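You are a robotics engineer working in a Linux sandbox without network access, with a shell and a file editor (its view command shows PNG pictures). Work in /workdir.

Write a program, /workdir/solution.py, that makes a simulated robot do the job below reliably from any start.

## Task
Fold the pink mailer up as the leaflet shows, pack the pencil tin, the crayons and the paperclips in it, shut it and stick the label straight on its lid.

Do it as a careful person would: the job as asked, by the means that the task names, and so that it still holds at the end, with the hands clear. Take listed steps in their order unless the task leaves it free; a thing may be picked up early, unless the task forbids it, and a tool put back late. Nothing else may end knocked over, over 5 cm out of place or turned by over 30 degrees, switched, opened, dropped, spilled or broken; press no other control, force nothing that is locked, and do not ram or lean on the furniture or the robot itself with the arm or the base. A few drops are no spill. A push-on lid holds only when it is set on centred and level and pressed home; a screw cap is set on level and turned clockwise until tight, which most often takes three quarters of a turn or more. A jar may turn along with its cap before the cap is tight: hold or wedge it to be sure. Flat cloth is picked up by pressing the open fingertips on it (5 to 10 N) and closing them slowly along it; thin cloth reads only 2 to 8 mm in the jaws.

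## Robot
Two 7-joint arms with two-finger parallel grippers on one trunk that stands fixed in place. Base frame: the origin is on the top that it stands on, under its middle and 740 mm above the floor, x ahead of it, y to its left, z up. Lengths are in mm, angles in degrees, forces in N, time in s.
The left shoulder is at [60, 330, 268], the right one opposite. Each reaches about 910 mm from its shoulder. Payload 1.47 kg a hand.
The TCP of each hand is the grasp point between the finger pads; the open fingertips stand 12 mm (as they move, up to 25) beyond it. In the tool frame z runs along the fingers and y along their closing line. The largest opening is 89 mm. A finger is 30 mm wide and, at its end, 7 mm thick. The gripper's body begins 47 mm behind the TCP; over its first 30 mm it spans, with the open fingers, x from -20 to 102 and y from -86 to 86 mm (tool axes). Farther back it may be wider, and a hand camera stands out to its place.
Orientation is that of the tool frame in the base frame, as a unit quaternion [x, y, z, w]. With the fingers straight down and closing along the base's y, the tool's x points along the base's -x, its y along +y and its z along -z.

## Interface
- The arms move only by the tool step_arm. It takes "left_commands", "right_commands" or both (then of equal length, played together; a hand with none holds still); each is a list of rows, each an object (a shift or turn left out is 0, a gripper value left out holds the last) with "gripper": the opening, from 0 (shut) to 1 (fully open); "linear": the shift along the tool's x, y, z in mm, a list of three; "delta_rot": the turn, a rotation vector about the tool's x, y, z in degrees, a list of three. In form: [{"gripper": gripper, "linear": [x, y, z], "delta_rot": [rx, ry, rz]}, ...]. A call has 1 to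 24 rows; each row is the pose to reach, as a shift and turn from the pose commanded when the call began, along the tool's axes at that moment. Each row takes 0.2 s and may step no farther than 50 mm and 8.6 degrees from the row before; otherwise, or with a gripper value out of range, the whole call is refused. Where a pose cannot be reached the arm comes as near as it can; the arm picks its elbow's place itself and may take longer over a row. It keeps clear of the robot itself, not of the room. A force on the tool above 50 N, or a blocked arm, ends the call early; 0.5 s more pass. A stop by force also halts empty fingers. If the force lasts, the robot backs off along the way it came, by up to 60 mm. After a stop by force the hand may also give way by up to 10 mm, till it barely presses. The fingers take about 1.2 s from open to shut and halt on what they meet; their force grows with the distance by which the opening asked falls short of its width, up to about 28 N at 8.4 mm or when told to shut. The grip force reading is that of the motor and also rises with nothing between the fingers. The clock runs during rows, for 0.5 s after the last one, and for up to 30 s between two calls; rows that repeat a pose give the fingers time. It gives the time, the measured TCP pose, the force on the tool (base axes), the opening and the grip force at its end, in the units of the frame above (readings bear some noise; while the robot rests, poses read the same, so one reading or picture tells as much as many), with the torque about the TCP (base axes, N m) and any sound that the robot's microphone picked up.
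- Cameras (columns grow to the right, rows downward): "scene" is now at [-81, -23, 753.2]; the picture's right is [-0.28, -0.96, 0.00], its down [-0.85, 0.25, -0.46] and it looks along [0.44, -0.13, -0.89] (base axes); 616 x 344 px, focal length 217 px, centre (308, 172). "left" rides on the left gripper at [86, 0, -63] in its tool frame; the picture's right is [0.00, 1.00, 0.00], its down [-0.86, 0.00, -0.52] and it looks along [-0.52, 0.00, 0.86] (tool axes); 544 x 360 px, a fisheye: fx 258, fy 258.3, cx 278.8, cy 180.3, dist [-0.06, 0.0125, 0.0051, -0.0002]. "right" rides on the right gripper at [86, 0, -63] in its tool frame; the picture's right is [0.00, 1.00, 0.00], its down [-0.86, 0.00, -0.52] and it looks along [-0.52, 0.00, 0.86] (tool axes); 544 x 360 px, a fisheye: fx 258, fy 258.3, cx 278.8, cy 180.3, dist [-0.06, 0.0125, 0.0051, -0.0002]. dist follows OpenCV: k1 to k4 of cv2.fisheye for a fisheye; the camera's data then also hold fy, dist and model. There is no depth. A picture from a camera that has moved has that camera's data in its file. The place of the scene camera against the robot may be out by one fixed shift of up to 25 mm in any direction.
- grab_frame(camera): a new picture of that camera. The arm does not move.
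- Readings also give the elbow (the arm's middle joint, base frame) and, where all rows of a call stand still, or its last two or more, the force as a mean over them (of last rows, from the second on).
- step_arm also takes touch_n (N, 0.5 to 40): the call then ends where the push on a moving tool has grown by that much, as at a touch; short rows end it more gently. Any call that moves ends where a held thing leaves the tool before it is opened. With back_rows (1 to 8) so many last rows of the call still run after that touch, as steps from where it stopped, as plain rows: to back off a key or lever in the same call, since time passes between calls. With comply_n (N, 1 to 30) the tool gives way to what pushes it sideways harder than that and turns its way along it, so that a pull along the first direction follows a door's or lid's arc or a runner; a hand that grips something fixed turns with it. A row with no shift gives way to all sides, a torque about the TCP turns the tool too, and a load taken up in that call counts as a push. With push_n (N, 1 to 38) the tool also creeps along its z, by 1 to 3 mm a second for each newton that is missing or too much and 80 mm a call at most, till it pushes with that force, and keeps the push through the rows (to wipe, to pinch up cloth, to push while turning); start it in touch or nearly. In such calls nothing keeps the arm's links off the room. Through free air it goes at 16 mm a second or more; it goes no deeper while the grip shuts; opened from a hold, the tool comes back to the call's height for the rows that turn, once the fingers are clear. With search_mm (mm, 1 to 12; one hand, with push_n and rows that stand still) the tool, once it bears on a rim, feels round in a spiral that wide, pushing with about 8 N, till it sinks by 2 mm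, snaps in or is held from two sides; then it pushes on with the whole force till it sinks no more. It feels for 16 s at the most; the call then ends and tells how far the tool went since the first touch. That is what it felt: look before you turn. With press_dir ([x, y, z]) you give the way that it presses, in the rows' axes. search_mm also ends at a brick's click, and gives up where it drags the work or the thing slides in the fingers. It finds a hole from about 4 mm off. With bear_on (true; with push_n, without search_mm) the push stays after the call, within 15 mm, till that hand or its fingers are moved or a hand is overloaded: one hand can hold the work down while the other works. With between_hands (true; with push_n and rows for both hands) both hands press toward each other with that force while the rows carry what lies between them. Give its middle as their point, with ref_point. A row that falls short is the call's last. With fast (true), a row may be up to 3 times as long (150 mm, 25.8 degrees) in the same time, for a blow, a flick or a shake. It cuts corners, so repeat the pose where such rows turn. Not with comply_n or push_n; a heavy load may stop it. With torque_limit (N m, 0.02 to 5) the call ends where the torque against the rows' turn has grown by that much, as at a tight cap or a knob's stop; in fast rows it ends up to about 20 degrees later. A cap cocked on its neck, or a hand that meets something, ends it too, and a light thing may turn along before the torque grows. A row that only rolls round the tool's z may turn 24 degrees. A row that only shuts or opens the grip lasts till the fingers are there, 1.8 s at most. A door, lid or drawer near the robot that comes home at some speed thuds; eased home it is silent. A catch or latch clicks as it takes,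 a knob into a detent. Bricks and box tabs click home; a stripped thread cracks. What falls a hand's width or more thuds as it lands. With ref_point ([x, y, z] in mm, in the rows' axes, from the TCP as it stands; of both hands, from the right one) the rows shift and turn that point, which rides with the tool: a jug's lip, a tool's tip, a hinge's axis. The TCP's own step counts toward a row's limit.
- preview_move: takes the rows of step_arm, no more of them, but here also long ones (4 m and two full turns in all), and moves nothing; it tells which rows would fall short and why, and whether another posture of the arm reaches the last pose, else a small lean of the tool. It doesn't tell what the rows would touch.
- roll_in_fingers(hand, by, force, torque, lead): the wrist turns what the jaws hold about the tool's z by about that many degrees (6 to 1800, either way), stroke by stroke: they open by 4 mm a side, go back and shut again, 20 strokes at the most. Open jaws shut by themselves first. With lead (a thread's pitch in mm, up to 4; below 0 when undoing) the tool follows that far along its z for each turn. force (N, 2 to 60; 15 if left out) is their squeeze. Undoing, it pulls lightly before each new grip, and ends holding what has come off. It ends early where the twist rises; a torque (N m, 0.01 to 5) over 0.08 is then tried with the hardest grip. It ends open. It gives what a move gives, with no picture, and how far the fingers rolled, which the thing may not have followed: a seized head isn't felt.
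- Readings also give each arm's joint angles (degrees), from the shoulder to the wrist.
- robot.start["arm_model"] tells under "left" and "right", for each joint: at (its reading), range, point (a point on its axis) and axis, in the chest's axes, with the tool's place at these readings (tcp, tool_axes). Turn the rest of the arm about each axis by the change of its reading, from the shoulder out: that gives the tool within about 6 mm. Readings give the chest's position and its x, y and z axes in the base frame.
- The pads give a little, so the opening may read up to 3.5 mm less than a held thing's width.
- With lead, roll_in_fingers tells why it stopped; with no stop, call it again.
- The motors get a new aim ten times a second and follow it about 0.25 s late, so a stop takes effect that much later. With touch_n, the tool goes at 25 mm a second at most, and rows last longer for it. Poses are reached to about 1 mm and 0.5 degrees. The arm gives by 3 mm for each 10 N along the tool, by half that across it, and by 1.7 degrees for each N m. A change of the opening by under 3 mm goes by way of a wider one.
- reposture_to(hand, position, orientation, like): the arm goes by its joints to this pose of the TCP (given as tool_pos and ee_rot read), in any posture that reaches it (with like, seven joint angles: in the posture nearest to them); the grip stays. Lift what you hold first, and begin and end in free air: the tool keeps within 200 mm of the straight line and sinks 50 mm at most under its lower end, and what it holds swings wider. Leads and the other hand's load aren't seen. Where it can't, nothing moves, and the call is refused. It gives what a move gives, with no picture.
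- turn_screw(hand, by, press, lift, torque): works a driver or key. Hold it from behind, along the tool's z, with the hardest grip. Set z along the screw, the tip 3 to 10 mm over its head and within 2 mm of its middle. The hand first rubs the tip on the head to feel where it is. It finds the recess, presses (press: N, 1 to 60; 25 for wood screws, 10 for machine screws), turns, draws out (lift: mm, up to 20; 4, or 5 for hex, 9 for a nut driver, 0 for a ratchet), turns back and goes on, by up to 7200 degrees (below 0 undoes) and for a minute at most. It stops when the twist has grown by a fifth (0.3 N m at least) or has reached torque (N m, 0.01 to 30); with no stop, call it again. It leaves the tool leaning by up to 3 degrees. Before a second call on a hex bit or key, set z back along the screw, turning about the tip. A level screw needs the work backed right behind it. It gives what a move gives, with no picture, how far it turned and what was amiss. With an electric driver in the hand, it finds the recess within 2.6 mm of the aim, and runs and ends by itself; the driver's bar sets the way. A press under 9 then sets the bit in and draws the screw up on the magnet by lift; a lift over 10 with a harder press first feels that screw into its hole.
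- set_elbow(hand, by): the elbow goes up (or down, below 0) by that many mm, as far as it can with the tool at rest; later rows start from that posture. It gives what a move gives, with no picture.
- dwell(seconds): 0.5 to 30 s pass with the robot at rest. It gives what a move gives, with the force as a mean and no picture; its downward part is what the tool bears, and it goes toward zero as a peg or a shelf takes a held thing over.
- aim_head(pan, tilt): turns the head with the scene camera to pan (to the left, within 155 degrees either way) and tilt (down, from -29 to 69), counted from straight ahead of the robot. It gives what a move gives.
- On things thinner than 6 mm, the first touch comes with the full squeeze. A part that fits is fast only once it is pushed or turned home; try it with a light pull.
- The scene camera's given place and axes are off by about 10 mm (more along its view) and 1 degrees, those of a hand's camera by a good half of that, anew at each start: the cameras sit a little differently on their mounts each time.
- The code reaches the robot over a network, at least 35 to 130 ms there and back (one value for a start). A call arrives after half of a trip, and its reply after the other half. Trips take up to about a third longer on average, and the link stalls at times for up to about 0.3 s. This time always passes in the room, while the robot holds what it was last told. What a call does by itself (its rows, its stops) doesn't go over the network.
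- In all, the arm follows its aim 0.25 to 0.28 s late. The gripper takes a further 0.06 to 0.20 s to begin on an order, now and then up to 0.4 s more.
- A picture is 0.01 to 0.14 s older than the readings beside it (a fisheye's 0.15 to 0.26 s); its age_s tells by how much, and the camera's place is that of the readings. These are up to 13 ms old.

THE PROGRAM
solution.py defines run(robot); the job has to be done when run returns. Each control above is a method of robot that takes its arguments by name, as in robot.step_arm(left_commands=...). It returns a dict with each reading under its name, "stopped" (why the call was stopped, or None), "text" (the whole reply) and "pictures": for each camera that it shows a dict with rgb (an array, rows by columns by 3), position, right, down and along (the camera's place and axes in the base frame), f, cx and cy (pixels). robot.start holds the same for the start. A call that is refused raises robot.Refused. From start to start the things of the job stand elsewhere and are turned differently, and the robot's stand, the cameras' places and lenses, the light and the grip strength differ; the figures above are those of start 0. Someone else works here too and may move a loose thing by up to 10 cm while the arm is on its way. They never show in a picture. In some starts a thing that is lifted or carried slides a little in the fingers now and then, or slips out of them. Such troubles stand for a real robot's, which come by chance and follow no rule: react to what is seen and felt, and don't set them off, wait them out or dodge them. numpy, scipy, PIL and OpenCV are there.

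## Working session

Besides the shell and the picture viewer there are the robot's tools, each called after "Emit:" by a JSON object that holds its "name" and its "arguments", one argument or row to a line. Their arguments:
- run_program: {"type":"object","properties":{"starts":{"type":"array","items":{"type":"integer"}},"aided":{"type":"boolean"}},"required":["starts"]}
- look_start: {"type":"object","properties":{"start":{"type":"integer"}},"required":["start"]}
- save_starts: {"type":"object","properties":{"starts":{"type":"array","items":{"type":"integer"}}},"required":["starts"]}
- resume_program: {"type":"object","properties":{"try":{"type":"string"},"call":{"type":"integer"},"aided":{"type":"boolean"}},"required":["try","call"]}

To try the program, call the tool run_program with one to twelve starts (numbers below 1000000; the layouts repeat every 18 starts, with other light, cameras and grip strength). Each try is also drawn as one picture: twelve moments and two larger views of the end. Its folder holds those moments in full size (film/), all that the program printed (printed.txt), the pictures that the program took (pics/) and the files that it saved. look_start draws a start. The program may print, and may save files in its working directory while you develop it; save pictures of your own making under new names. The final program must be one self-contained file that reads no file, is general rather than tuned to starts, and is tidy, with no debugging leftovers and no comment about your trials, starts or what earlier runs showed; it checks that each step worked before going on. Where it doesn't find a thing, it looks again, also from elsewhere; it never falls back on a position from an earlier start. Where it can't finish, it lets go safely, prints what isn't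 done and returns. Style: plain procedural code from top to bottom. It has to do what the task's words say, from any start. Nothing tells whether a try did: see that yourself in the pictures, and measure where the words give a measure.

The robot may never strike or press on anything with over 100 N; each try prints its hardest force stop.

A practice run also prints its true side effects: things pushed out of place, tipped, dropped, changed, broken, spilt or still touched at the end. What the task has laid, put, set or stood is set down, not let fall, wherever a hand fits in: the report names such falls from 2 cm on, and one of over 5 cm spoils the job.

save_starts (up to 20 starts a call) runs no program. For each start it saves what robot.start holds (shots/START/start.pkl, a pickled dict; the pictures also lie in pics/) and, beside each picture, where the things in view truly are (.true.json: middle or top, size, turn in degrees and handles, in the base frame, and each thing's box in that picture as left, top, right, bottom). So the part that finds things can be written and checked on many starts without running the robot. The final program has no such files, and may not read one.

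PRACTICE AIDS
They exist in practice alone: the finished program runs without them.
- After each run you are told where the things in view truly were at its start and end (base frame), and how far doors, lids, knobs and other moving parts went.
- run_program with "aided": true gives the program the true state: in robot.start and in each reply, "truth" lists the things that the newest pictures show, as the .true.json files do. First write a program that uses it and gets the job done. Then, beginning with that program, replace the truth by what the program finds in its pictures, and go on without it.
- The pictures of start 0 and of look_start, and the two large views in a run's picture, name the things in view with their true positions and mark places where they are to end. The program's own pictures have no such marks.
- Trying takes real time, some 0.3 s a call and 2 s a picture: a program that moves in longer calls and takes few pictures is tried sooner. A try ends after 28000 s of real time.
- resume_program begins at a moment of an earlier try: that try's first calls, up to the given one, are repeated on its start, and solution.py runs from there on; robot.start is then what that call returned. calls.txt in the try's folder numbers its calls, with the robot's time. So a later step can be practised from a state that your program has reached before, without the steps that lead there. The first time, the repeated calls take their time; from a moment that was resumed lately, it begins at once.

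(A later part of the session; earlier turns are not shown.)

```bash
cd /workdir && sed -n 1,430p dev/job.py
```

```text
# ---------------------------------------------------------------- finding things

def look(*cameras):
    wait(0.5)
    return [take_picture(camera) for camera in cameras]


def survey(swing=6):
    for hand in sorted(HANDS, key=lambda hand: -abs(tool_pose(hand)[1, 3])):
        park(hand, swing)
    return look('scene', *HANDS)


def spot(name, views, calibrate=False):
    """Look for the flat mailer, the label on its feeder or one of the goods in some pictures; tell whether it is there."""
    turns, reaches = (0,), (8, 5, 3)
    if name == 'mailer':
        shape, reaches = {'pink': mailer_faces({})}, (16, 10, 6, 4, 3)
        guesses = search(views, [('pink', shape['pink'], 1)], 2, 8, 1)
    elif name == 'label':
        shape, turns = FEEDER, (0, 90, 180, 270)
        rim = [slab(-59, 59, 52, 91), slab(-59, -52, -25, 52), slab(52, 59, -25, 52)]
        guesses = search(views, [('white', shape['white'], 0.4), ('dark', rim, 0.6)], 75, 5, 6)
    else:
        colour, size = GOODS[name]
        shape = {colour: cuboid(*size)}
        guesses = search(views, [(colour, shape[colour][:1], 1)], size[2], 5, 3)
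    for guess in guesses:
        fits = [fit_outline(views, lying(shape), guess + (0, 0, turn), (40, 40, 20), reaches, calibrate) for turn in turns]
        numbers, share = max(fits, key=lambda fit: fit[1])
        if share > 0.45:
            break
    else:
        return False
    if name == 'mailer':
        st.mailer = flat_pose(*numbers)
    else:
        corners = np.vstack(sum(shape.values(), []))
        st.places[name] = flat_pose(*numbers)
        st.blocks[name] = st.places[name] @ pose((corners.max(0) + corners.min(0)) / 2), np.ptp(corners, axis=0) / 2, 0
    return True


def find(name, views, calibrate=False):
    """Find a thing in these pictures, or else in new ones from other places."""
    swings = [55, -25, 6]
    while not spot(name, views, calibrate):
        if not swings:
            raise Failed(f'the {name} could not be found')
        views = survey(swings.pop(0))


def find_leaflet(views):
    """Note the leaflet if it stands ahead of the robot: its drawings are the spots off the mailer that look pink from all sides."""
    spots = np.mgrid[200:750:6, -700:700:8, 30:200:8].reshape(3, -1).T * 1.0
    votes = np.zeros((2, len(spots)))
    for view in views:
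        pixels = project(view, spots)
        blank = cv2.dilate(silhouette(view, [carry(st.mailer, face) for face in mailer_faces({})]), np.ones((9, 9), np.uint8))
        pink = sample(view, 'pink', pixels) - map_coordinates(blank, pixels.T[::-1], order=0)
        votes += np.array([pink > 0.25, pink < 0.25]) & ~hidden(view, spots)
    x, y, z = spots[(votes[0] >= 5) & (votes[1] == 0)].T
    if len(x) > 100:
        foot, middle = np.polyfit(y, x - z / 2, 1), np.percentile(y, (1, 99)).mean()
        stand = flat_pose(np.polyval(foot, middle), middle, heading((1, -foot[0])))
        st.blocks['leaflet'] = stand @ pose(axes=spin(27 * V)) @ pose((15, 0, 148)), (20, 215, 150), 0
        st.blocks['wall behind it'] = stand @ pose(690 * U), (500, 2000, 2000), 0


def leaflet_ahead():
    return 'leaflet' in st.blocks


def look_over_table():
    """Find the table and all things. The flat mailer, seen from all round, shows how the cameras really sit."""
    note(st.robot.aim_head(pan=0, tilt=65))
    views = survey()
    st.table = find_table(views)
    find('mailer', views, calibrate=True)
    middle = np.array([300, 0.6 * st.mailer[1, 3], 270])
    for hand in HANDS:
        outward = (middle - st.model[hand]['point'][0]) * (1, 1, 0)
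        for turn in (-115, 0, 115):
            travel(hand, [(pose(middle, tool_axes(-UP, spin(UP * turn) @ outward)), 0)])
            views += look(hand)
        park(hand)
    find('mailer', views, calibrate=True)
    st.table = find_table(views[:3])
    find_leaflet(views)
    for name in (*GOODS, 'label'):
        find(name, views)


def pink_cover(views, place, folds):
    """How well the mailer, at a place and with given creases, covers the pink in some pictures."""
    faces = [carry(place, face) for face in mailer_faces(folds)]
    return sum(np.sum(silhouette(view, faces) * (view.looks['pink'] - 0.35)) for view in views)


def trace_mailer(views):
    """Roughly where the half-made mailer has got to, as a pose."""
    place = st.mailer
    for step in (50, 50, 25, 25, 12, 12, 6):
        options = [place @ flat_pose(*(np.array(way) - 1) * (step, step, step / 5)) for way in np.ndindex(3, 3, 3)]
        place = max(options, key=lambda option: pink_cover(views, option, st.folds))
    return place


def see_mailer(side, *gauged):
    """Look at the half-made mailer from one end, and measure its place and its loose creases anew.

    The gauged creases are first sought over their whole range; the least of their angles is given.
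    """
    hand, outward = hand_on(side), unit(side * U - 0.8 * V)
    loose = [name for name in st.folds if name not in st.locked]

    def model(numbers):
        return lying({'pink': mailer_faces({**st.folds, **dict(zip(loose, numbers[3:]))})})(numbers[:3])

    for lean, height, lost in ((20, 240, False), (5, 310, True), (12, 280, True)):
        travel(hand, on_mailer(tips_at((side * 175, -85, height), leaning(outward, lean, outward))))
        views, folds = look(hand, 'scene', OTHER[hand]), dict(st.folds)
        place = trace_mailer(views[:2]) if lost else st.mailer
        for name in gauged:
            folds[name] = max(range(-28, 125, 4), key=lambda angle:
                              pink_cover(views[:2], place, {**folds, name: angle}) - 3 * abs(angle - st.folds[name]))
        guess = [*place[:2, 3], heading(place[:, 0])] + [folds[name] for name in loose]
        numbers, share = fit_outline(views, model, guess, [20, 20, 8] + [4] * len(loose), (20,) * lost + (12, 8, 5, 3))
        if share > (0.45 if lost else 0.6):
            st.mailer = flat_pose(*numbers[:3])
            st.folds.update(zip(loose, numbers[3:]))
            return min([st.folds[name] for name in gauged], default=None)
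    raise Failed('the mailer does not look as it should')


# ---------------------------------------------------------------- hand poses on the mailer

FRONT, BACK = np.array([0, -64, 1.5]), np.array([0, 64, 1.5])


def on_mailer(*path):
    return [(st.mailer @ target, opening) for target, opening in path]


def offset(waypoint, by):
    return pose(st.mailer[:3, :3] @ by) @ waypoint[0], waypoint[1]


def above(waypoint, height):
    return offset(waypoint, height * UP)


def leaning(toward, angle, camera):
    """Axes of a hand that points down, with its wrist leaning toward one side."""
    return spin(np.cross(UP, unit(toward)) * angle) @ tool_axes(-UP, camera)


def hand_on(side):
    """The hand that works at the mailer's +u end (side 1) or its -u end (side -1)."""
    return 'left' if side * st.mailer[1, 0] > 0 else 'right'


def tip_height(hand):
    half = width(hand) / 2 + 7
    corners = [(x, y, tip_reach(min(width(hand), OPEN))) for x in (-15, 15) for y in (-half, half)]
    return carry(tool_pose(hand), corners)[:, 2].min()


def pushing(point, normal, axes):
    """The shut hand with its fingertips against a point of a panel that faces along normal."""
    x, y, z = normal @ axes
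    clearance = 15 * abs(x) + max(half * abs(y) + back * z for half, back in ((7, 0), (13, 15), (13, 27)))
    return on_mailer(tips_at(point + normal * clearance, axes))[0]


def front_flap(side):
    return SimpleNamespace(frame=flat_pose(side * 30, -64, 0), length=75, camera=side)


def side_flap(side, v):
    return SimpleNamespace(frame=flat_pose(side * 183, v, side * 90), length=82 + 3 * (abs(v) > 8), camera=-side)


def on_edge(flap, angle, lean, opening=OPEN, depth=0.0, bite=0.0):
    """The open hand with the inside of one finger behind the free edge of a flap that stands at an angle.

    The finger reaches past the edge by depth and aims into it by bite.
    """
    axes = leaning(-V, lean, flap.camera * U)
    point = carry(turn_about(1.5 * UP, -U * angle), (0, bite - flap.length, 0.7))
    return st.mailer @ flap.frame @ tips_at(point + depth * axes[:, 2], axes, opening, -V)[0], opening


def on_front_wall(u, lean=0.0, floor=0.0, wall=90.0):
    """The shut hand on the front wall, leaning toward the nearer end, for angles of the floor and the wall to the table."""
    end = np.sign(u) * U
    motion = pose(128 * np.array([0, 1 - cos(floor), sin(floor)])) @ turn_about(FRONT, U * (90 - wall))
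    return st.mailer @ motion @ tips_at((u, -64, 46), leaning(end, lean, end), 3)[0], 0


def behind_lid(side, angle):
    """The open hand with one finger under the lid's wing, for an angle of the back wall."""
    over = np.interp(angle, (80, 105), (0, 1))
    axes = (spin(-U * np.interp(angle, (60, 90), (5, 0)))
            @ leaning(side * U, np.interp(angle, (25, 80), (5, 28)), side * U + 0.36 * over * V))
    depth = np.interp(angle, (25, 85), (35, 25))
    point = carry(turn_about(BACK, U * angle), (side * (126 - 22 * over), 251 - depth * over, 0.7))
    return on_mailer(tips_at(point + depth * (1 - over) * axes[:, 2], axes, OPEN, V))[0]


def on_back(side, angle, radius):
    """The shut hand behind the back wall or the lid, so far from the back wall's crease."""
    along, normal = np.array([0, cos(angle), sin(angle)]), np.array([0, sin(angle), -cos(angle)])
    point = BACK + side * np.interp(radius, (66, 246), (25, 65)) * U + radius * along + 1.5 * normal
    return pushing(point, normal, leaning(V, np.interp(angle, (60, 125), (0, 8)), side * U))


def behind_ear(side, end, angle):
    """The shut hand outside an ear of the back wall (end 1) or the front wall (end -1)."""
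    along, normal = np.array([(side * cos(angle), -end * sin(angle), 0), (side * sin(angle), end * cos(angle), 0)])
    turn, lean, height, radius = 0, 25, 34, 48
    if end > 0:
        turn, lean, height, radius = (np.interp(angle, (15, 75), ends) for ends in ((0, 48), (48, 35), (24, 28), (51, 48)))
    point = [side * 104.5, end * 72, height] + radius * along + 1.5 * normal
    return pushing(point, normal, spin(-side * turn * UP) @ leaning(side * U, lean, -V))


def ear_path(side, name):
    """The hand's way in behind an ear, and its path in bending it."""
    if name == 'back ear':
        end, first, offsets = 1, -44, ((side * 50, 15, 110), (side * 50, 15, 10), (0, 15, 0))
    else:
        end, first, offsets = -1, 0, ((0, -45, 85), (0, -42, 20), (0, -24, 0))
    path = [behind_ear(side, end, angle) for angle in np.linspace(first, 152, 14)]
    return [offset(path[0], by) for by in offsets], path


def under_side(side, radius, angle, lean=25, opening=60):
    """The open hand with its outer finger under a side flap, so far from the outer wall's crease."""
    point = np.array([side * (108 + radius * cos(angle)), 0, 1.5 + radius * sin(angle)])
    return on_mailer(tips_at(point, leaning(side * U, lean, -V), opening, side * U))[0]


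def astride_side(side, u, z, lean, opening):
    """The hand astride a side wall, with its outer fingertip at u and z and its wrist clear of the upright lid."""
    axes = spin(U * np.clip(lean, 4, 6)) @ leaning(side * U, lean, -V)
    return on_mailer(tips_at((side * u, -22, z), axes, opening, side * U))[0]


def lid_frames(lid, tuck):
    """Frames on the lid's crease and on the tuck flap's: z runs along the panel, and y out of its outer face."""
    first = pose((0, 64, 76.5), spin(U * lid))
    return first, first @ pose(125 * UP, spin(U * tuck))


def on_tuck_flap(side, lid, tuck, opening, back=0):
    axes = leaning(side * U, 55, side * U)
    return st.mailer @ lid_frames(lid, tuck)[1] @ tips_at((side * 62, 0, 42) - back * axes[:, 2], axes, 3)[0], opening


def behind_wing(side, angle):
    along, normal = np.array([(side * cos(angle), -sin(angle), 0), (side * sin(angle), cos(angle), 0)])
    axes = spin(-side * np.interp(angle, (10, 150), (18, 58)) * UP) @ leaning(side * U, 72, -side * U)
    return pushing([side * 97, 64 - 10 * cos(angle), 146] + 48 * along + 1.5 * normal, normal, axes)


def over_lid(side, lid, radius, lean, opening):
    """The hand astride the tuck flap's crease, with its rear fingertip on the lid."""
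    point = carry(lid_frames(lid, 0)[0], (side * 20, 1.5, radius))
    return on_mailer(tips_at(point, leaning(-V, lean, side * U), opening, V))[0]


def tucking(side, lid, tuck, lean, reach=45):
    """The same, with its front fingertip on the tuck flap, so far from the crease."""
    first, second = lid_frames(lid, tuck)
    _, depth, radius = carry(np.linalg.inv(first) @ second, (0, 1.5, reach))
    opening = (1.5 - depth) / cos(lid - lean)
    return over_lid(side, lid, radius - opening * sin(lid - lean), lean, opening)


# ---------------------------------------------------------------- holding the mailer

def hold_down(hand, point, axes, newtons):
    down = pushing(np.array(point), UP, axes)
    travel(hand, [above(down, 130), down])
    move(hand, [above(down, 3)])
    bear_down(hand, newtons)


def hold_floor(side):
    """Press on the floor just beyond its middle, leaning out of the other hand's way: more so if the wrist must flip over."""
    hand, point = hand_on(side), np.array([-side * 15, 52, 3])
    for outward in (side * U, side * U + 0.2 * V):
        axes = leaning(outward, 28, outward)
        if rate_postures(hand, [above(pushing(point, UP, axes), height) for height in (130, 0)])[0][0, 5] > 0:
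            break
    hold_down(hand, point, axes, 30)


def hold_flap(side):
    """Press on a side flap that still lies flat, at a spot that has the table under it."""
    for v in (-8, 10, 28, 46):
        if table_room(carry(st.mailer, (side * 176, v, 0))) > 15:
            return hold_down(hand_on(side), (side * 176, v, 3), leaning(side * U, 28, -V), 30)
    raise Failed('the mailer hangs too far over the edge of the table')


def let_up(hand, height=130):
    shift(hand, 25 * UP, step=12)
    settle(hand)
    shift(hand, (height - 25) * UP)


def step_aside(side):
    let_up(hand_on(side), 50)
    shift(hand_on(side), st.mailer[:3, :3] @ (side * 90, 0, 90))


def holds_card(hand):
    return 1.5 < width(hand) < 5.5


def take_front_wall(side, lean=4):
    """Pinch the front wall, which holds the mailer still for the other hand."""
    hand = hand_on(side)
    for _ in range(3):
        closing = [(offset(on_front_wall(side * 45, lean), -opening / 7 * V)[0], opening) for opening in (70, 55, 40, 25, 10, 0)]
        travel(hand, [above(closing[0], 100), closing[0]])
        if not move(hand, closing, rest=5) and holds_card(hand):
            st.folds['front'] = 89
            return
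        leave_front_wall(side)
        see_mailer(side)
    raise Failed('the front wall could not be held')


def leave_front_wall(side):
    grip(hand_on(side), 40)
    let_up(hand_on(side), 110)


def overbend(hand, path, seconds):
    """Push a panel along a path and hold it there while its crease takes a set; give its force, in the mailer's axes."""
    move(hand, path)
    wait(seconds)
    return force(hand) @ st.mailer[:3, :3]


# ---------------------------------------------------------------- the workplace

def table_edge():
    """How far ahead of the robot the table ends."""
    return 300 + table_room((300, 0))


def moved_to(place, path):
    return [(place @ np.linalg.inv(st.mailer) @ target, opening) for target, opening in path]


def creasing(side):
    return [on_front_wall(side * 30, 0, floor, wall) for floor, wall in ((0, 90), (72, 90), (0, 112))]


def slide_to(x, y, yaw, bend):
    """The mailer's poses on its way to a place; with a bend above 1 it goes sideways first, with one below 1 forward."""
    (x0, y0), yaw0 = st.mailer[:2, 3], heading(st.mailer[:, 0])
    return [flat_pose(x0 + (x - x0) * ahead, y0 + (y - y0) * aside, yaw0 + wrap(yaw - yaw0) * aside)
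            for ahead, aside in np.linspace(0.1, 1, 10)[:, None] ** np.maximum((bend, 1 / bend), 1)]


def inner_place(side, aside=0, berth=176):
    """A place for the mailer between the arms, well on the table and so far from the leaflet."""
    ahead = min(table_edge() - 70, 360)
    while leaflet_ahead() and block_distance(np.array([ahead, side * aside, 0]), st.blocks['leaflet']) < berth:
        ahead -= 2
    return flat_pose(ahead, side * aside, 90 + side * 4)


def folding_work(side, whole=True):
    """The hands' most cramped paths in folding, each with the end of the mailer whose hand takes it.

    Short of the whole work, the front ears and the side walls are left out.
    """
    work = [(side, creasing(side)), (-side, [behind_lid(-side, angle) for angle in (24, 80, 130)]),
            (-side, [on_back(-side, 56, 246), on_back(-side, 156, 66)])]
    for end in (1, -1):
        ears = [offset(behind_ear(end, 1, -44), (end * 50, 15, 10)), behind_ear(end, 1, 60), behind_ear(end, -1, 0)]
        wall = [on_edge(side_flap(end, -34 * (end != side)), 0, 4, bite=-14), astride_side(end, 275, 60, 45, 64)]
        work += [(end, ears), (end, wall)] if whole else [(end, ears[:2])]
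    return work


def space_needed(work):
    """In the mailer's frame: marks along the edges of the blank, and balls that fill the hands at their work."""
    rim = np.vstack([np.linspace(face, np.roll(face, 1, axis=0), 7).reshape(-1, 3) for face in mailer_faces({'front': 90})])
    balls = [hand_balls([target], opening) for _, path in work for target, opening in moved_to(pose(), path)]
    return rim + 7 * UP, np.vstack([ball[0][0] for ball in balls]), np.concatenate([ball[1] for ball in balls])


def swept(way, rim, middles, radii):
    """Balls for all the space that the blank takes on its way, and the hands at its end."""
    marks = np.vstack([carry(place, rim) for place in way])
    return np.vstack([marks, carry(way[-1], middles)])[None], np.append(np.zeros(len(marks)), radii)


def choose_workplace(side):
    """The way to a place where the mailer's front faces away from the robot, its lid has room to rise and both hands can work."""
    work = folding_work(side, whole=not leaflet_ahead())
    space = space_needed(work)
    lid = space[0][space[0][:, 1] > 139]
    posts = [(-10, 0)] + [st.model[hand]['point'][0][:2] for hand in HANDS]

    def crowding(x, y, yaw, bend):
        goal, balls = flat_pose(x, y, yaw), swept(slide_to(x, y, yaw, bend), *space)
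        gaps = np.linalg.norm(carry(goal, lid)[:, None, :2] - posts, axis=2).min(0)
        lacks = [min(5 * (15 - room(balls, [block])[0]), 12 if name in GOODS else 500) for name, block in st.blocks.items()]
        lacks += [3 * (60 - gaps[0]), 3 * (76 - gaps[1:].min()), 0.4 * (x + 46 - table_edge()), bend != 1,
                  3 * (20 - table_room(carry(goal, [(176, 46, 0), (-176, 46, 0)])).min()),
                  3 * (25 - room((carry(goal, space[1])[None], space[2]), robot_blocks())[0])]
        return np.maximum(lacks, 0).sum() + 0.05 * abs(abs(y) - 175) + 0.3 * abs(yaw - 90) + 0.05 * abs(x - 380)

    farthest, best = min(table_edge() - 30, 396), (np.inf, None)
    places = [(farthest - back, side * y, yaw)
              for back in (0, 16, 36, 52) for y in range(70, 261, 15) for yaw in range(75, 106, 5)]
    options = [min((crowding(*place, bend), place, bend) for bend in (1, 4, 0.25)) for place in places]
    for cost, place, bend in sorted(options)[:60]:
        for end, path in work:
            if cost < best[0]:
```

```bash
cd /workdir && sed -n 447,772p dev/job.py
```

```text
def drag_blank(goal):
    """Press on the flat blank's middle and draw that to a point; give the hand, which goes on pressing."""
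    middle = carry(st.mailer, 55 * V)
    hand = 'left' if middle[1] > 0 else 'right'
    hold_down(hand, (0, 55, 3), st.mailer[:3, :3].T @ leaning(middle - st.model[hand]['point'][0], 20, U), 14)
    shift(hand, goal - middle, step=3, **pressing(hand, 14))
    st.mailer = pose(goal - middle) @ st.mailer
    return hand


def choose_pivot():
    """The nearest point about which the blank has room to turn."""
    pivots = np.insert(np.mgrid[130:300:5, -130:131:5].reshape(2, -1).T, 2, 0, axis=1)
    costs = sum(np.clip(308 - block_distance(pivots, block), 0, 8 if name in GOODS else 300) for name, block in st.blocks.items())
    return pivots[np.argmin(costs + np.linalg.norm(pivots - carry(st.mailer, 55 * V), axis=1) / 10)]


def turn_blank():
    """Till the blank's front faces away from the robot, one hand pins its middle and the other pushes an edge round."""
    for _ in range(6):
        if abs(wrap(90 - heading(st.mailer[:, 0]))) < 45:
            return
        pivot = choose_pivot()
        clear_away((pivot[None, None], np.array([285])))
        pin = drag_blank(pivot)
        hand, sense = OTHER[pin], 1 if pin == 'right' else -1
        edges = [(93, 295, U), (225, -60, -V), (-225, 60, V), (-120, -139, -V)]
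        edges = [(np.array([sense * u, v, 10]), normal * (sense, 1, 1)) for u, v, normal in edges]
        starts = [pushing(point + 15 * normal, normal, leaning(point, -8, point))[0] for point, normal in edges]
        leads = [(sense * heading(start[:3, 3] - pivot) + 40) % 360 for start in starts]
        turn = min(sense * (90 - heading(st.mailer[:, 0])) % 360 + 4, 115 - min(leads))
        path = [(turn_about(pivot, sense * angle * UP) @ starts[np.argmin(leads)], 0) for angle in np.linspace(0, turn, 21)]
        travel(hand, [above(path[0], 110), *path[::5]])
        move(hand, path[:1])
        bear_down(hand, 4)
        move(hand, path, step=12, **pressing(hand, 4))
        let_up(hand)
        let_up(pin)
        find('mailer', survey())
    raise Failed('the mailer could not be turned round')


# ---------------------------------------------------------------- folding

def feel_edge(hand, flap, newtons):
    """Skim the table with one fingertip till it pushes on a flap's edge; give the bite and the height aimed at."""
    lift = 3.0
    for bite, height in ((-11, 2), (-8, 1), (-5, 0)):
        move(hand, [above(on_edge(flap, 0, 4, bite=bite), lift)], rest=1)
        lift += height - tip_height(hand)
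    for bite in np.linspace(-4, -2, 6):
        move(hand, [above(on_edge(flap, 0, 4, bite=bite), lift)], rest=3)
        if force(hand)[2] > 1.8 or tip_height(hand) < -2:
            break
        lift -= 0.9
    push = 0
    while push < newtons - 1.5 and bite < 22 and force(hand)[2] < 15:
        bite += np.clip((newtons - push) / 1.3, 1, 5)
        if move(hand, [above(on_edge(flap, 0, 4, bite=bite), lift)], step=2, rest=3):
            break
        push = -force(hand) @ (st.mailer @ flap.frame)[:3, 1] - 0.4 * max(force(hand)[2], 0)
    return bite, lift + max(force(hand)[2], 0) / 3


def reach_flap(hand, flap, afterwards):
    travel(hand, [above(on_edge(flap, 0, 4, bite=-14), 110), on_edge(flap, 0, 4), on_edge(flap, 20, 25), *afterwards])


def prise(hand, flap, newtons):
    """Lift a flat flap by one fingertip that pushes on its edge, till its crease takes a set; tell whether it came."""
    move(hand, [above(on_edge(flap, 0, 4, bite=-14), 30)])
    if move(hand, [above(on_edge(flap, 0, 4, bite=-14), 6)], touch_n=10):
        return False
    bite, lift = feel_edge(hand, flap, newtons)
    arc = [above(on_edge(flap, angle, 4, bite=bite + newtons * angle / 250), lift) for angle in np.linspace(0, 47, 9)]
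    move(hand, arc, rest=8)
    came = -force(hand) @ (st.mailer @ flap.frame)[:3, 1] > 1.3
    move(hand, [on_edge(flap, angle, 4, bite=bite) for angle in (40, 33, 26)] + [on_edge(flap, 23, 4, bite=-14)])
    return came


def raise_front_wall(side):
    """One hand holds the floor; the other lifts the front wall, and ends pinching it upright.

    Gives the way to the workplace, for which the arm's posture has been chosen too.
    """
    hand, flap = hand_on(side), front_flap(side)
    for attempt in range(6):
        way = choose_workplace(side)
        clear_away(swept(way + leaflet_ahead() * [inner_place(side)], *space_needed(folding_work(side))))
        if side * st.mailer[1, 3] < 0:
            let_up(drag_blank(carry(inner_place(side, 120, 195), 55 * V)))
            find('mailer', survey())
            continue
        before = st.mailer
        hold_floor(-side)
        reach_flap(hand, flap, [on_front_wall(side * 30), *moved_to(way[-1], creasing(side))])
        if spot('mailer', look(hand, 'scene')) and np.linalg.norm((st.mailer - before)[:3, 3]) < 12 \
                and prise(hand, flap, 12 + attempt):
            path = [on_edge(flap, 22, 15, 70, 0, -14), on_edge(flap, 20, 25, 60, 19, -14), on_edge(flap, 20, 25, 60, 19)]
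            path += [on_edge(flap, angle, min(25, 90 - angle), min(60, 115 - angle), 18 + angle / 8) for angle in range(30, 91, 10)]
            move(hand, path + [on_front_wall(side * 30)], rest=5)
            if holds_card(hand):
                st.folds['front'] = 89
                step_aside(-side)
                return way
            grip(hand, 60)
        let_up(hand)
        let_up(OTHER[hand])
        find('mailer', survey())
    raise Failed('the front wall could not be lifted')


def move_to_workplace(side, way):
    """Slide the mailer by its front wall."""
    path = [moved_to(place, [on_front_wall(side * 30)])[0] for place in way]
    st.mailer = way[-1]
    if move(hand_on(side), path, step=12, rest=2) or not holds_card(hand_on(side)):
        raise Failed('the mailer could not be moved into the clear')


def break_long_creases(side):
    """Lift the floor by the front wall while the back wall is held flat; then bend the front wall well past upright."""
    hand, helper = hand_on(side), hand_on(-side)
    hold_down(helper, (side * 15, 100, 3), leaning(-side * U, 28, -side * U), 22)
    overbend(hand, [on_front_wall(side * 30, floor=angle) for angle in np.linspace(7, 72, 10)], 3)
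    move(hand, [on_front_wall(side * 30, floor=angle) for angle in (60, 50, 40, 34)])
    step_aside(-side)
    move(hand, [on_front_wall(side * 30, floor=angle) for angle in (25, 15, 7, 0)], rest=2)
    path = [on_front_wall(side * 30, wall=angle) for angle in np.linspace(90, 139, 8)]
    overbend(hand, path, 4)
    move(hand, path[::-1] + [on_front_wall(side * 30, wall=82)], rest=2)
    if not holds_card(hand):
        raise Failed('the front wall slipped from the fingers')
    st.folds.update(front=80, back=28, lid=0)
    hold_down(helper, (-side * 70, 20, 3), leaning(-side * U, 20, -side * U), 10)
    leave_front_wall(side)
    hold_flap(side)
    let_up(helper)
    see_mailer(-side, 'back')


def raise_back_wall(side):
    """Swing the back wall up by a finger under the lid's wing."""
    hand = hand_on(side)
    for _ in range(3):
        path = [behind_lid(side, angle) for angle in np.linspace(np.clip(st.folds['back'] - 3, 14, 40), 138, 14)]
        clear = offset(path[0], 16 * V)
        travel(hand, [above(clear, 90), clear, *path[::3]])
        move(hand, [clear])
        move(hand, path[1:], rest=10)
        move(hand, path[:4:-1] + [offset(path[5], (side * 70, 0, 30))])
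        st.folds['back'] = 68
        if see_mailer(side, 'back') > 52:
            return
    raise Failed('the back wall could not be raised')


def crease_back_wall(side):
    """Push the lid far over, then press on the back wall itself, so that it springs back to upright."""
    hand = hand_on(side)
    for _ in range(3):
        path = [on_back(side, angle, 246) for angle in np.linspace(st.folds['back'] - 14, 135, 10)]
        path += [on_back(side, 134, 110), on_back(side, 130, 66), on_back(side, 140, 66)]
        travel(hand, [above(path[0], 100), *path[::3], on_back(side, 160, 66)])
        move(hand, path)
        for angle in range(145, 167, 3):
            move(hand, [on_back(side, angle, 66)], rest=5)
            if np.linalg.norm(force(hand)) > 36:
                break
        wait(4)
        move(hand, path[:1:-1] + [above(path[2], 70)])
        st.folds.update({'back': 91, 'front': 72, ('back ear', 1): -24, ('back ear', -1): -24})
        if see_mailer(side, 'back') > 86:
            return
    raise Failed('the back wall does not stay up')


def push_in_ear(side, name):
    """Bend an ear far inward; tell whether it was felt to push back."""
    hand, end = hand_on(side), 1 if name == 'back ear' else -1
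    way, path = ear_path(side, name)
    move(hand, way)
    push = -end * overbend(hand, path, 4)[1]
    move(hand, path[:6:-1] + [offset(path[7], (side * 15, 0, 80))])
    st.folds.update({(name, side): 88, 'back': 78})
    return push > 0.2


def fold_ears_at(side, names):
    paths = [ear_path(side, name) for name in names]
    for _ in range(3):
        travel(hand_on(side), paths[0][0] + [stop for _, path in paths for stop in path[::4]])
        felt = [push_in_ear(side, name) for name in names]
        if see_mailer(side, 'back') > 55 and all(felt):
            return
    raise Failed('the ears could not be folded in')


def fold_ears(side, *names):
    """Fold in ears at the end whose hand is free; then that hand holds the mailer, and the other one folds its own."""
    fold_ears_at(-side, names)
    hold_flap(-side)
    let_up(hand_on(side))
    fold_ears_at(side, names)


def raise_side(side, v):
    """Prise a side flap off the table, get a finger under it and sweep it past upright."""
    hand, flap = hand_on(side), side_flap(side, v)
    for _ in range(5):
        reach_flap(hand, flap, [under_side(side, 113, 108)])
        if prise(hand, flap, 5.5):
            arc = [under_side(side, np.interp(angle, (3, 56), (146, 113)), angle) for angle in np.linspace(3, 108, 16)]
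            move(hand, [under_side(side, 172, 9, 15, 70), under_side(side, 162, 3)])
            overbend(hand, arc, 4)
            move(hand, arc[:7:-1] + [offset(arc[8], (side * 15, 0, 70))])
            st.folds.update({('outer', side): 45, ('ridge', side): 10, ('inner', side): 10})
        else:
            let_up(hand)
            st.folds['outer', side] = 0
        if see_mailer(side, ('outer', side)) > 28:
            return
    raise Failed('a side wall could not be raised')


def right_lid(side):
    """Set the back wall all but upright: its ears then lie under the side walls' tops, and the lid's wings behind them."""
    hand = hand_on(side)
    path = [on_back(side, angle, 246) for angle in np.linspace(min(st.folds['back'], 80) - 12, 89.5, 5)]
    travel(hand, [above(path[0], 80), *path[::4]])
    overbend(hand, path, 3)
    move(hand, [on_back(side, 85, 246), above(on_back(side, 85, 246), 60)])
    st.folds['back'] = 88


def press_tabs_home(side):
    """Squeeze a rolled side wall till its tabs are over their slots; then press on its top with the palm and ease the grip."""
    hand, clicks = hand_on(side), st.clicks
    grip(hand, 0)
    if width(hand) < 24:
        move(hand, [astride_side(side, 110, z, 0, 12) for z in (13, 13, 13, 11, 9)], rest=2)
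        for newtons, opening in [(22, 12)] + 3 * [(5, 0), (28, 0), (28, 8), (28, 12)]:
            if st.clicks > clicks:
                return
            shift(hand, (0, 0, 0), opening, rest=10, push_n=newtons, bear_on=True)
            if 'blocked' in (st.reading['stopped'] or ''):
                return


def roll_side(side):
    """Raise a side wall with one finger while the other rolls its inner half over the ears, till its tabs click."""
    hand, clicks = hand_on(side), st.clicks
    for attempt in range(4):
        if attempt or ('outer', -side) not in st.locked:
            right_lid(side)
        way = [astride_side(side, 280, 130, 25, 64), astride_side(side, 275, 60, 45, 64)]
        way += [astride_side(side, u, z, 45, 64) for u, z in ((200, 22), (165, 25), (135, 45)) if attempt]
        path = [astride_side(side, 110, *row) for row in ((58, 45, 64), (54, 15, 62), (48, 5, 60), (36, 0, 56), (29, 0, 50),
                                                          (23, 0, 42), (18, 0, 32), (14, 0, 24), (13, 0, 18), (13, 0, 12))]
        travel(hand, way + path[::9])
        move(hand, way)
        for stretch in range(0, len(path), 2):
            if move(hand, path[stretch:stretch + 2], step=12, rest=2):
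                break
        if st.clicks == clicks and tip_height(hand) < 25:
            press_tabs_home(side)
        if st.clicks > clicks:
            move(hand, [astride_side(side, 114, z, 0, 19) for z in (10, 12, 16, 30)], rest=2)
            creases = [(name, side) for name in ('outer', 'ridge', 'inner', 'front ear', 'back ear')]
            st.folds.update(dict.fromkeys(creases, 90))
            st.locked.update(creases)
            return
        grip(hand, max(width(hand) + 4, 24))
        shift(hand, 70 * UP, step=6)
        let_up(hand)
        st.folds.update({('ridge', side): 35, ('inner', side): 70})
        see_mailer(side, ('outer', side), 'back')
    raise Failed('the tabs of a side wall did not click home')


def draw_in(side, place):
    """Slide the mailer to a place by the wall that a hand holds."""
    move(hand_on(side), moved_to(place, [(st.aim[hand_on(side)], 0)]), step=12)
    st.mailer = place


def fold_mailer():
    turn_blank()
    side = 1 if (-st.blocks['leaflet'][0][1, 3] if leaflet_ahead() else st.mailer[1, 3]) > 0 else -1
    near, far = hand_on(side), hand_on(-side)
    way = raise_front_wall(side)
    park(far)
    move_to_workplace(side, way)
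    break_long_creases(side)
    raise_back_wall(-side)
    crease_back_wall(-side)
    if leaflet_ahead():
        fold_ears(side, 'back ear')
        take_front_wall(side)
        step_aside(-side)
        draw_in(side, inner_place(side))
        leave_front_wall(side)
        see_mailer(side)
        hold_flap(side)
        fold_ears(side, 'front ear')
    else:
        fold_ears(side, 'back ear', 'front ear')
    raise_side(side, 0)
    take_front_wall(side)
    let_up(far)
    raise_side(-side, -34)
    roll_side(-side)
    grip(far, 0)
    leave_front_wall(side)
    roll_side(side)
    grip(near, 0)
    grip(far, 30)
    let_up(far)
    park(far)
    draw_in(side, inner_place(side, 120, 130))
    grip(near, 30)
    let_up(near)
    see_mailer(side)
```

```bash
cd /workdir && sed -n 979,1260p dev/job.py
```

```text
# ---------------------------------------------------------------- shutting

def crease_tuck_flap(side):
    hand = hand_on(side)
    for _ in range(3):
        fold = [on_tuck_flap(side, -angle / 14, angle, 0) for angle in np.linspace(0, 132, 14)]
        clear = on_tuck_flap(side, 0, 0, 70, 100)
        travel(hand, [clear, *fold[::4], fold[-1]])
        move(hand, [on_tuck_flap(side, 0, 0, 70)])
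        grip(hand, 0)
        if holds_card(hand):
            overbend(hand, fold, 4)
            move(hand, fold[:8:-1] + [on_tuck_flap(side, 0, 76, 0)])
            grip(hand, 25)
            move(hand, [on_tuck_flap(side, 0, 76, 25, 100)])
            st.folds['tuck'] = 70
            return
        grip(hand, 70)
        move(hand, [clear])
        see_mailer(side)
    raise Failed('the tuck flap could not be folded')


def fold_wing(side):
    hand = hand_on(side)
    for _ in range(3):
        path = [behind_wing(side, angle) for angle in np.linspace(0, 170, 18)]
        way = [offset(path[0], (side * out, back, up)) for out, back, up in ((70, 10, 50), (55, 42, 20), (0, 42, 0))]
        travel(hand, way + path[1::4])
        move(hand, way)
        overbend(hand, path, 5)
        move(hand, path[:7:-1] + [offset(path[8], (side * 50, 0, 40))])
        st.folds['wing', side] = 96
        if see_mailer(side, ('wing', side)) > 84:
            return
    raise Failed('a wing of the lid could not be folded in')


def hold_ridge(side):
    """Press on the top of a side wall with a hand that lies nearly level, out of the lid's way."""
    hand = hand_on(side)
    down, = on_mailer(tips_at((side * 102, -30, 85), leaning(side * U, 72, -V)))
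    travel(hand, [offset(down, (side * 70, 0, 30)), down])
    move(hand, [above(down, 12), above(down, 3)])
    bear_down(hand, 12)


def lower_lid(side):
    """One finger brings the lid down while the other keeps the tuck flap curled in, till it is behind the front wall."""
    hand = hand_on(side)
    first = over_lid(side, 0, 108, -38, 62)
    way = [offset(first, (0, 35, up)) for up in (80, 10)] + [first]
    path = [tucking(side, *row) for row in ((3, 85, -27), (6, 98, -18), (10, 108, -10), (20, 113, -2), (30, 113, 4), (40, 114, 10))]
    travel(hand, way + path[::2] + [tucking(side, 62, 113, 20), over_lid(side, 90, 70, 0, 84)])
    move(hand, way)
    for waypoint in path:
        move(hand, [waypoint], step=15)
    for tuck in (118, 124, 130):
        for row in ((50, tuck, 15), (56, tuck, 18), (62, tuck, 20), (67, tuck, 18, 40), (73, tuck - 3, 13, 28), (78, 110, 8, 16)):
            move(hand, [tucking(side, *row)], step=15, rest=2)
            if force(hand)[2] > 9:
                break
        else:
            return
        move(hand, [tucking(side, lid, tuck + 6, lean) for lid, lean in ((52, 16), (42, 11))], step=8, rest=3)
    raise Failed('the tuck flap did not go in behind the front wall')


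def press_lid_home(side):
    """The other hand makes way; one finger presses the lid down, and the second pushes the front wall upright."""
    hand = hand_on(side)
    move(hand, [over_lid(side, 78, 68, 4, 80)], step=15)
    shift(OTHER[hand], 12 * UP, step=6)
    shift(OTHER[hand], st.mailer[:3, :3] @ (-side * 80, 0, 30))
    move(hand, [over_lid(side, *row) for row in ((88, 70, 0, 84), (90, 68, 14, 84))], step=6)
    move(hand, [over_lid(side, 90.5, 66, 14, opening) for opening in (80, 74, 70, 66)], rest=5)
    move(hand, [over_lid(side, 90, 66, 14, opening) for opening in (70, 74, 80)], rest=2)
    let_up(hand, 60)


def shut_mailer():
    side = 1 if st.mailer[1, 3] > 0 else -1
    near, far = hand_on(side), hand_on(-side)
    park(near)
    see_mailer(-side)
    take_front_wall(side, 20)
    park(far)
    draw_in(side, inner_place(side, 50, 130))
    see_mailer(-side)
    crease_tuck_flap(-side)
    fold_wing(-side)
    leave_front_wall(side)
    park(near)
    take_front_wall(-side, 20)
    fold_wing(side)
    hold_ridge(side)
    leave_front_wall(-side)
    lower_lid(-side)
    press_lid_home(-side)
    st.folds.update({'front': 90, 'back': 90, 'lid': 90, 'tuck': 90, ('wing', 1): 95, ('wing', -1): 95})
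    st.locked.update(set(st.folds) - {'lid'})
    down = pushing(np.array([0, -40, 76]), UP, tool_axes(-UP, -side * U))
    move(far, [above(down, 70)])
    move(far, [above(down, 5)], step=10)
    bear_down(far, 8)
    height = tip_height(far)
    let_up(far)
    park(near)
    if see_mailer(-side, 'lid') < 78 or height > 79:
        raise Failed('the lid did not go home')


# ---------------------------------------------------------------- labelling

def on_label(frame, corner, pitch, camera, opening=0, back=0):
    """The hand at a front corner of a label that lies level at a pose. The corner bends up along the fingers."""
    axes = leaning(-V, 90 - pitch, camera * U)
    return frame @ tips_at((corner * 35, -17, 0.7) - (14 + back) * axes[:, 2], axes, opening)[0], opening


def label_place():
    """Where the label goes, in the mailer's frame. It is laid from its -v side: the mailer's front, unless the leaflet stands there."""
    return flat_pose(12, 0, 180 * leaflet_ahead())


def laying(corner, camera, droop, opening=0, back=0):
    """The hand with the label's far edge on the lid, while the label still slopes down by an angle."""
    frame = st.mailer @ label_place() @ pose((0, 68.5 - 67 * cos(min(droop, 35)), 76 + 67 * sin(droop)))
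    return on_label(frame, corner, 35, camera, opening, back)


def plan_peeling():
    """The hand, corner, pitch and side of the camera with the most room, at the feeder and over the lid."""
    top = st.places['label'] @ pose(75 * UP)
    hand = min(HANDS, key=lambda hand: np.linalg.norm(top[:3, 3] - st.model[hand]['point'][0]))
    at_lid = {camera: rate_postures(hand, [laying(0, camera, 90), laying(0, camera, 0)])[1][0] for camera in (1, -1)}

    def score(option):
        path = [on_label(top @ pose(by), *option, 34) for by in (-45 * V, 0 * V, 100 * UP)]
        clear = hand_room(path, robot_blocks() + mailer_blocks())
        return min(rate_postures(hand, path)[1][0], clear + 10, at_lid[option[2]], 30) - abs(option[1] - 24) / 3

    return hand, *max(((corner, pitch, camera) for corner in (1, -1) for pitch in (24, 16, 32) for camera in (1, -1)), key=score)


def peel_label():
    """Pinch a corner of the label and roll it up sideways till the label comes off the feeder."""
    for _ in range(5):
        planned = st.places['label']
        hand, corner, pitch, camera = plan_peeling()
        outward = unit((planned[:3, 3] - st.model[hand]['point'][0]) + 100 * (U - planned[:3, 1]))
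        travel(hand, [tips_at(planned[:3, 3] + 110 * outward + 200 * UP, leaning(outward, 25, outward))])
        find('label', look(hand))
        if has_moved(planned, st.places['label']):
            continue
        top = st.places['label'] @ pose(75 * UP)
        way = [on_label(top @ pose(by), corner, pitch, camera, 34) for by in ((0, -60, 40), -45 * V, 0 * V)]
        travel(hand, way)
        move(hand, way[1:], step=15, rest=2)
        grip(hand, 0)
        for roll in (5, 10, 20, 30, 45):
            rolled = on_label(top @ turn_about((corner * 16.7, 0, 0), -V * roll * corner), corner, pitch, camera)
            move(hand, [rolled], rest=4)
            move(hand, [above(rolled, 3)], rest=4)
            if np.linalg.norm(force(hand)) < 1.5:
                move(hand, [above(rolled, 15)], step=4)
                move(hand, [above(rolled, 50), above(on_label(top, corner, 35, camera), 120)])
                return hand, corner, camera
        grip(hand, 10)
        move(hand, [on_label(top, corner, pitch, camera, 10, 50)], step=4)
    raise Failed('the label did not come off its feeder')


def see_label(side, height, droop):
    """Look for the label at a height over its place; give its u, v and yaw from there, or None."""
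    def model(numbers):
        frame = st.mailer @ label_place() @ flat_pose(*numbers[:3], height) @ turn_about(-17 * V, -U * numbers[3])
        return {'white': [carry(frame, slab(-50, 50, -50, 50))]}

    hand, beyond = hand_on(side), label_place()[:3, 1]
    for camera in (side * U + beyond, side * U):
        travel(hand, on_mailer(tips_at(carry(label_place(), (0, 30, 260)) + side * 40 * U, leaning(side * U, 10, camera))))
        numbers, share = fit_outline(look(hand, 'scene'), model, (0, 7, 0, droop), (15, 15, 10, 1 + droop / 5), (24, 14, 8, 4, 3))
        if share > 0.35:
            return numbers[:3]
    return None


def lay_label():
    """Bring the label over the lid, see how it hangs and lay it down; the other hand holds it there while the first lets go.

    Gives the end of the mailer at which that other hand works.
    """
    place = label_place()
    for _ in range(3):
        for hand in HANDS:
            park(hand)
        hand, corner, camera = peel_label()
        side = -1 if hand == hand_on(1) else 1
        path = [laying(corner, camera, droop) for droop in (90, 60, 43, 33, 23, 16, 9, 3, 0)] + [laying(corner, camera, 0, 10, 45)]
        travel(hand, [above(path[0], 50), path[-2]], load=90)
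        move(hand, path[:1], step=5)
        hanging = see_label(side, 143, 50)
        if hanging is not None:
            due = np.array([-1, 11, 3.5 * corner])
            slid = flat_pose(*(hanging - np.clip(hanging - due, -3, 3))) @ np.linalg.inv(flat_pose(*due))
            path = moved_to(st.mailer @ place @ np.linalg.inv(place @ slid), path)
            move(hand, path[:-1], step=5, rest=3)
            hold_down(OTHER[hand], carry(place, (0, 10, 76)), leaning(side * U + 0.3 * place[:3, 1], 40, side * U), 10)
            grip(hand, 10)
            move(hand, path[-1:], step=2)
            shift(hand, 50 * UP)
            park(hand)
            return side
    raise Failed('the label did not stay in the fingers')


def stick_label():
    side = lay_label()
    hand = hand_on(side)
    for u, v in ((0, 1), (1, 1), (1, 0), (-1, 0), (-1, 1), (-1, -1), (0, -1), (1, -1)):
        down = pushing(carry(label_place(), (33 * u, 1.5 + 33 * v, 76)), UP, tool_axes(-UP, side * U))
        let_up(hand, 28)
        move(hand, [above(down, 24), above(down, 12), above(down, 6)], step=15)
        bear_down(hand, 7)
    let_up(hand)
    see_mailer(side)
    stuck = see_label(side, 77, 0)
    if stuck is None or any(abs(stuck) > (35, 15, 8)):
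        raise Failed('the label does not lie straight on the lid')


# ---------------------------------------------------------------- the job

def start_up(robot):
    st.robot, st.reading, st.model = robot, robot.start, robot.start['arm_model']
    st.chest = np.array(robot.start['chest position'])
    st.aim = {hand: tool_pose(hand) for hand in HANDS}
    st.opening = {hand: width(hand) for hand in HANDS}
    st.casts, st.mounts = {}, {camera: np.zeros(6) for camera in ('scene', *HANDS)}
    st.mailer, st.folds, st.locked = pose(), {}, set()
    st.places, st.blocks, st.tried = {}, {}, []
    st.bearing, st.clicks = {}, 0


def let_go():
    """Set down what a hand still carries, and take both hands off the work."""
    for hand in HANDS:
        if holds_goods(hand):
            shift(hand, -tip_height(hand) * UP, touch_n=5)
        grip(hand, min(width(hand) + 14, OPEN))
        let_up(hand)


def run(robot):
    start_up(robot)
    steps = [(look_over_table, 'finding the things'), (fold_mailer, 'folding the mailer'), (pack_goods, 'packing it'),
             (shut_mailer, 'shutting it'), (stick_label, 'sticking the label on')]
    for index, (step, _) in enumerate(steps):
        try:
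            step()
        except (Failed, robot.Refused) as trouble:
            print(f'Stopped: {trouble}. Not done: {", ".join(words for _, words in steps[index:])}.')
            let_go()
            return
    for hand in HANDS:
        park(hand)
    print('The mailer is folded, packed, shut and labelled.')
```

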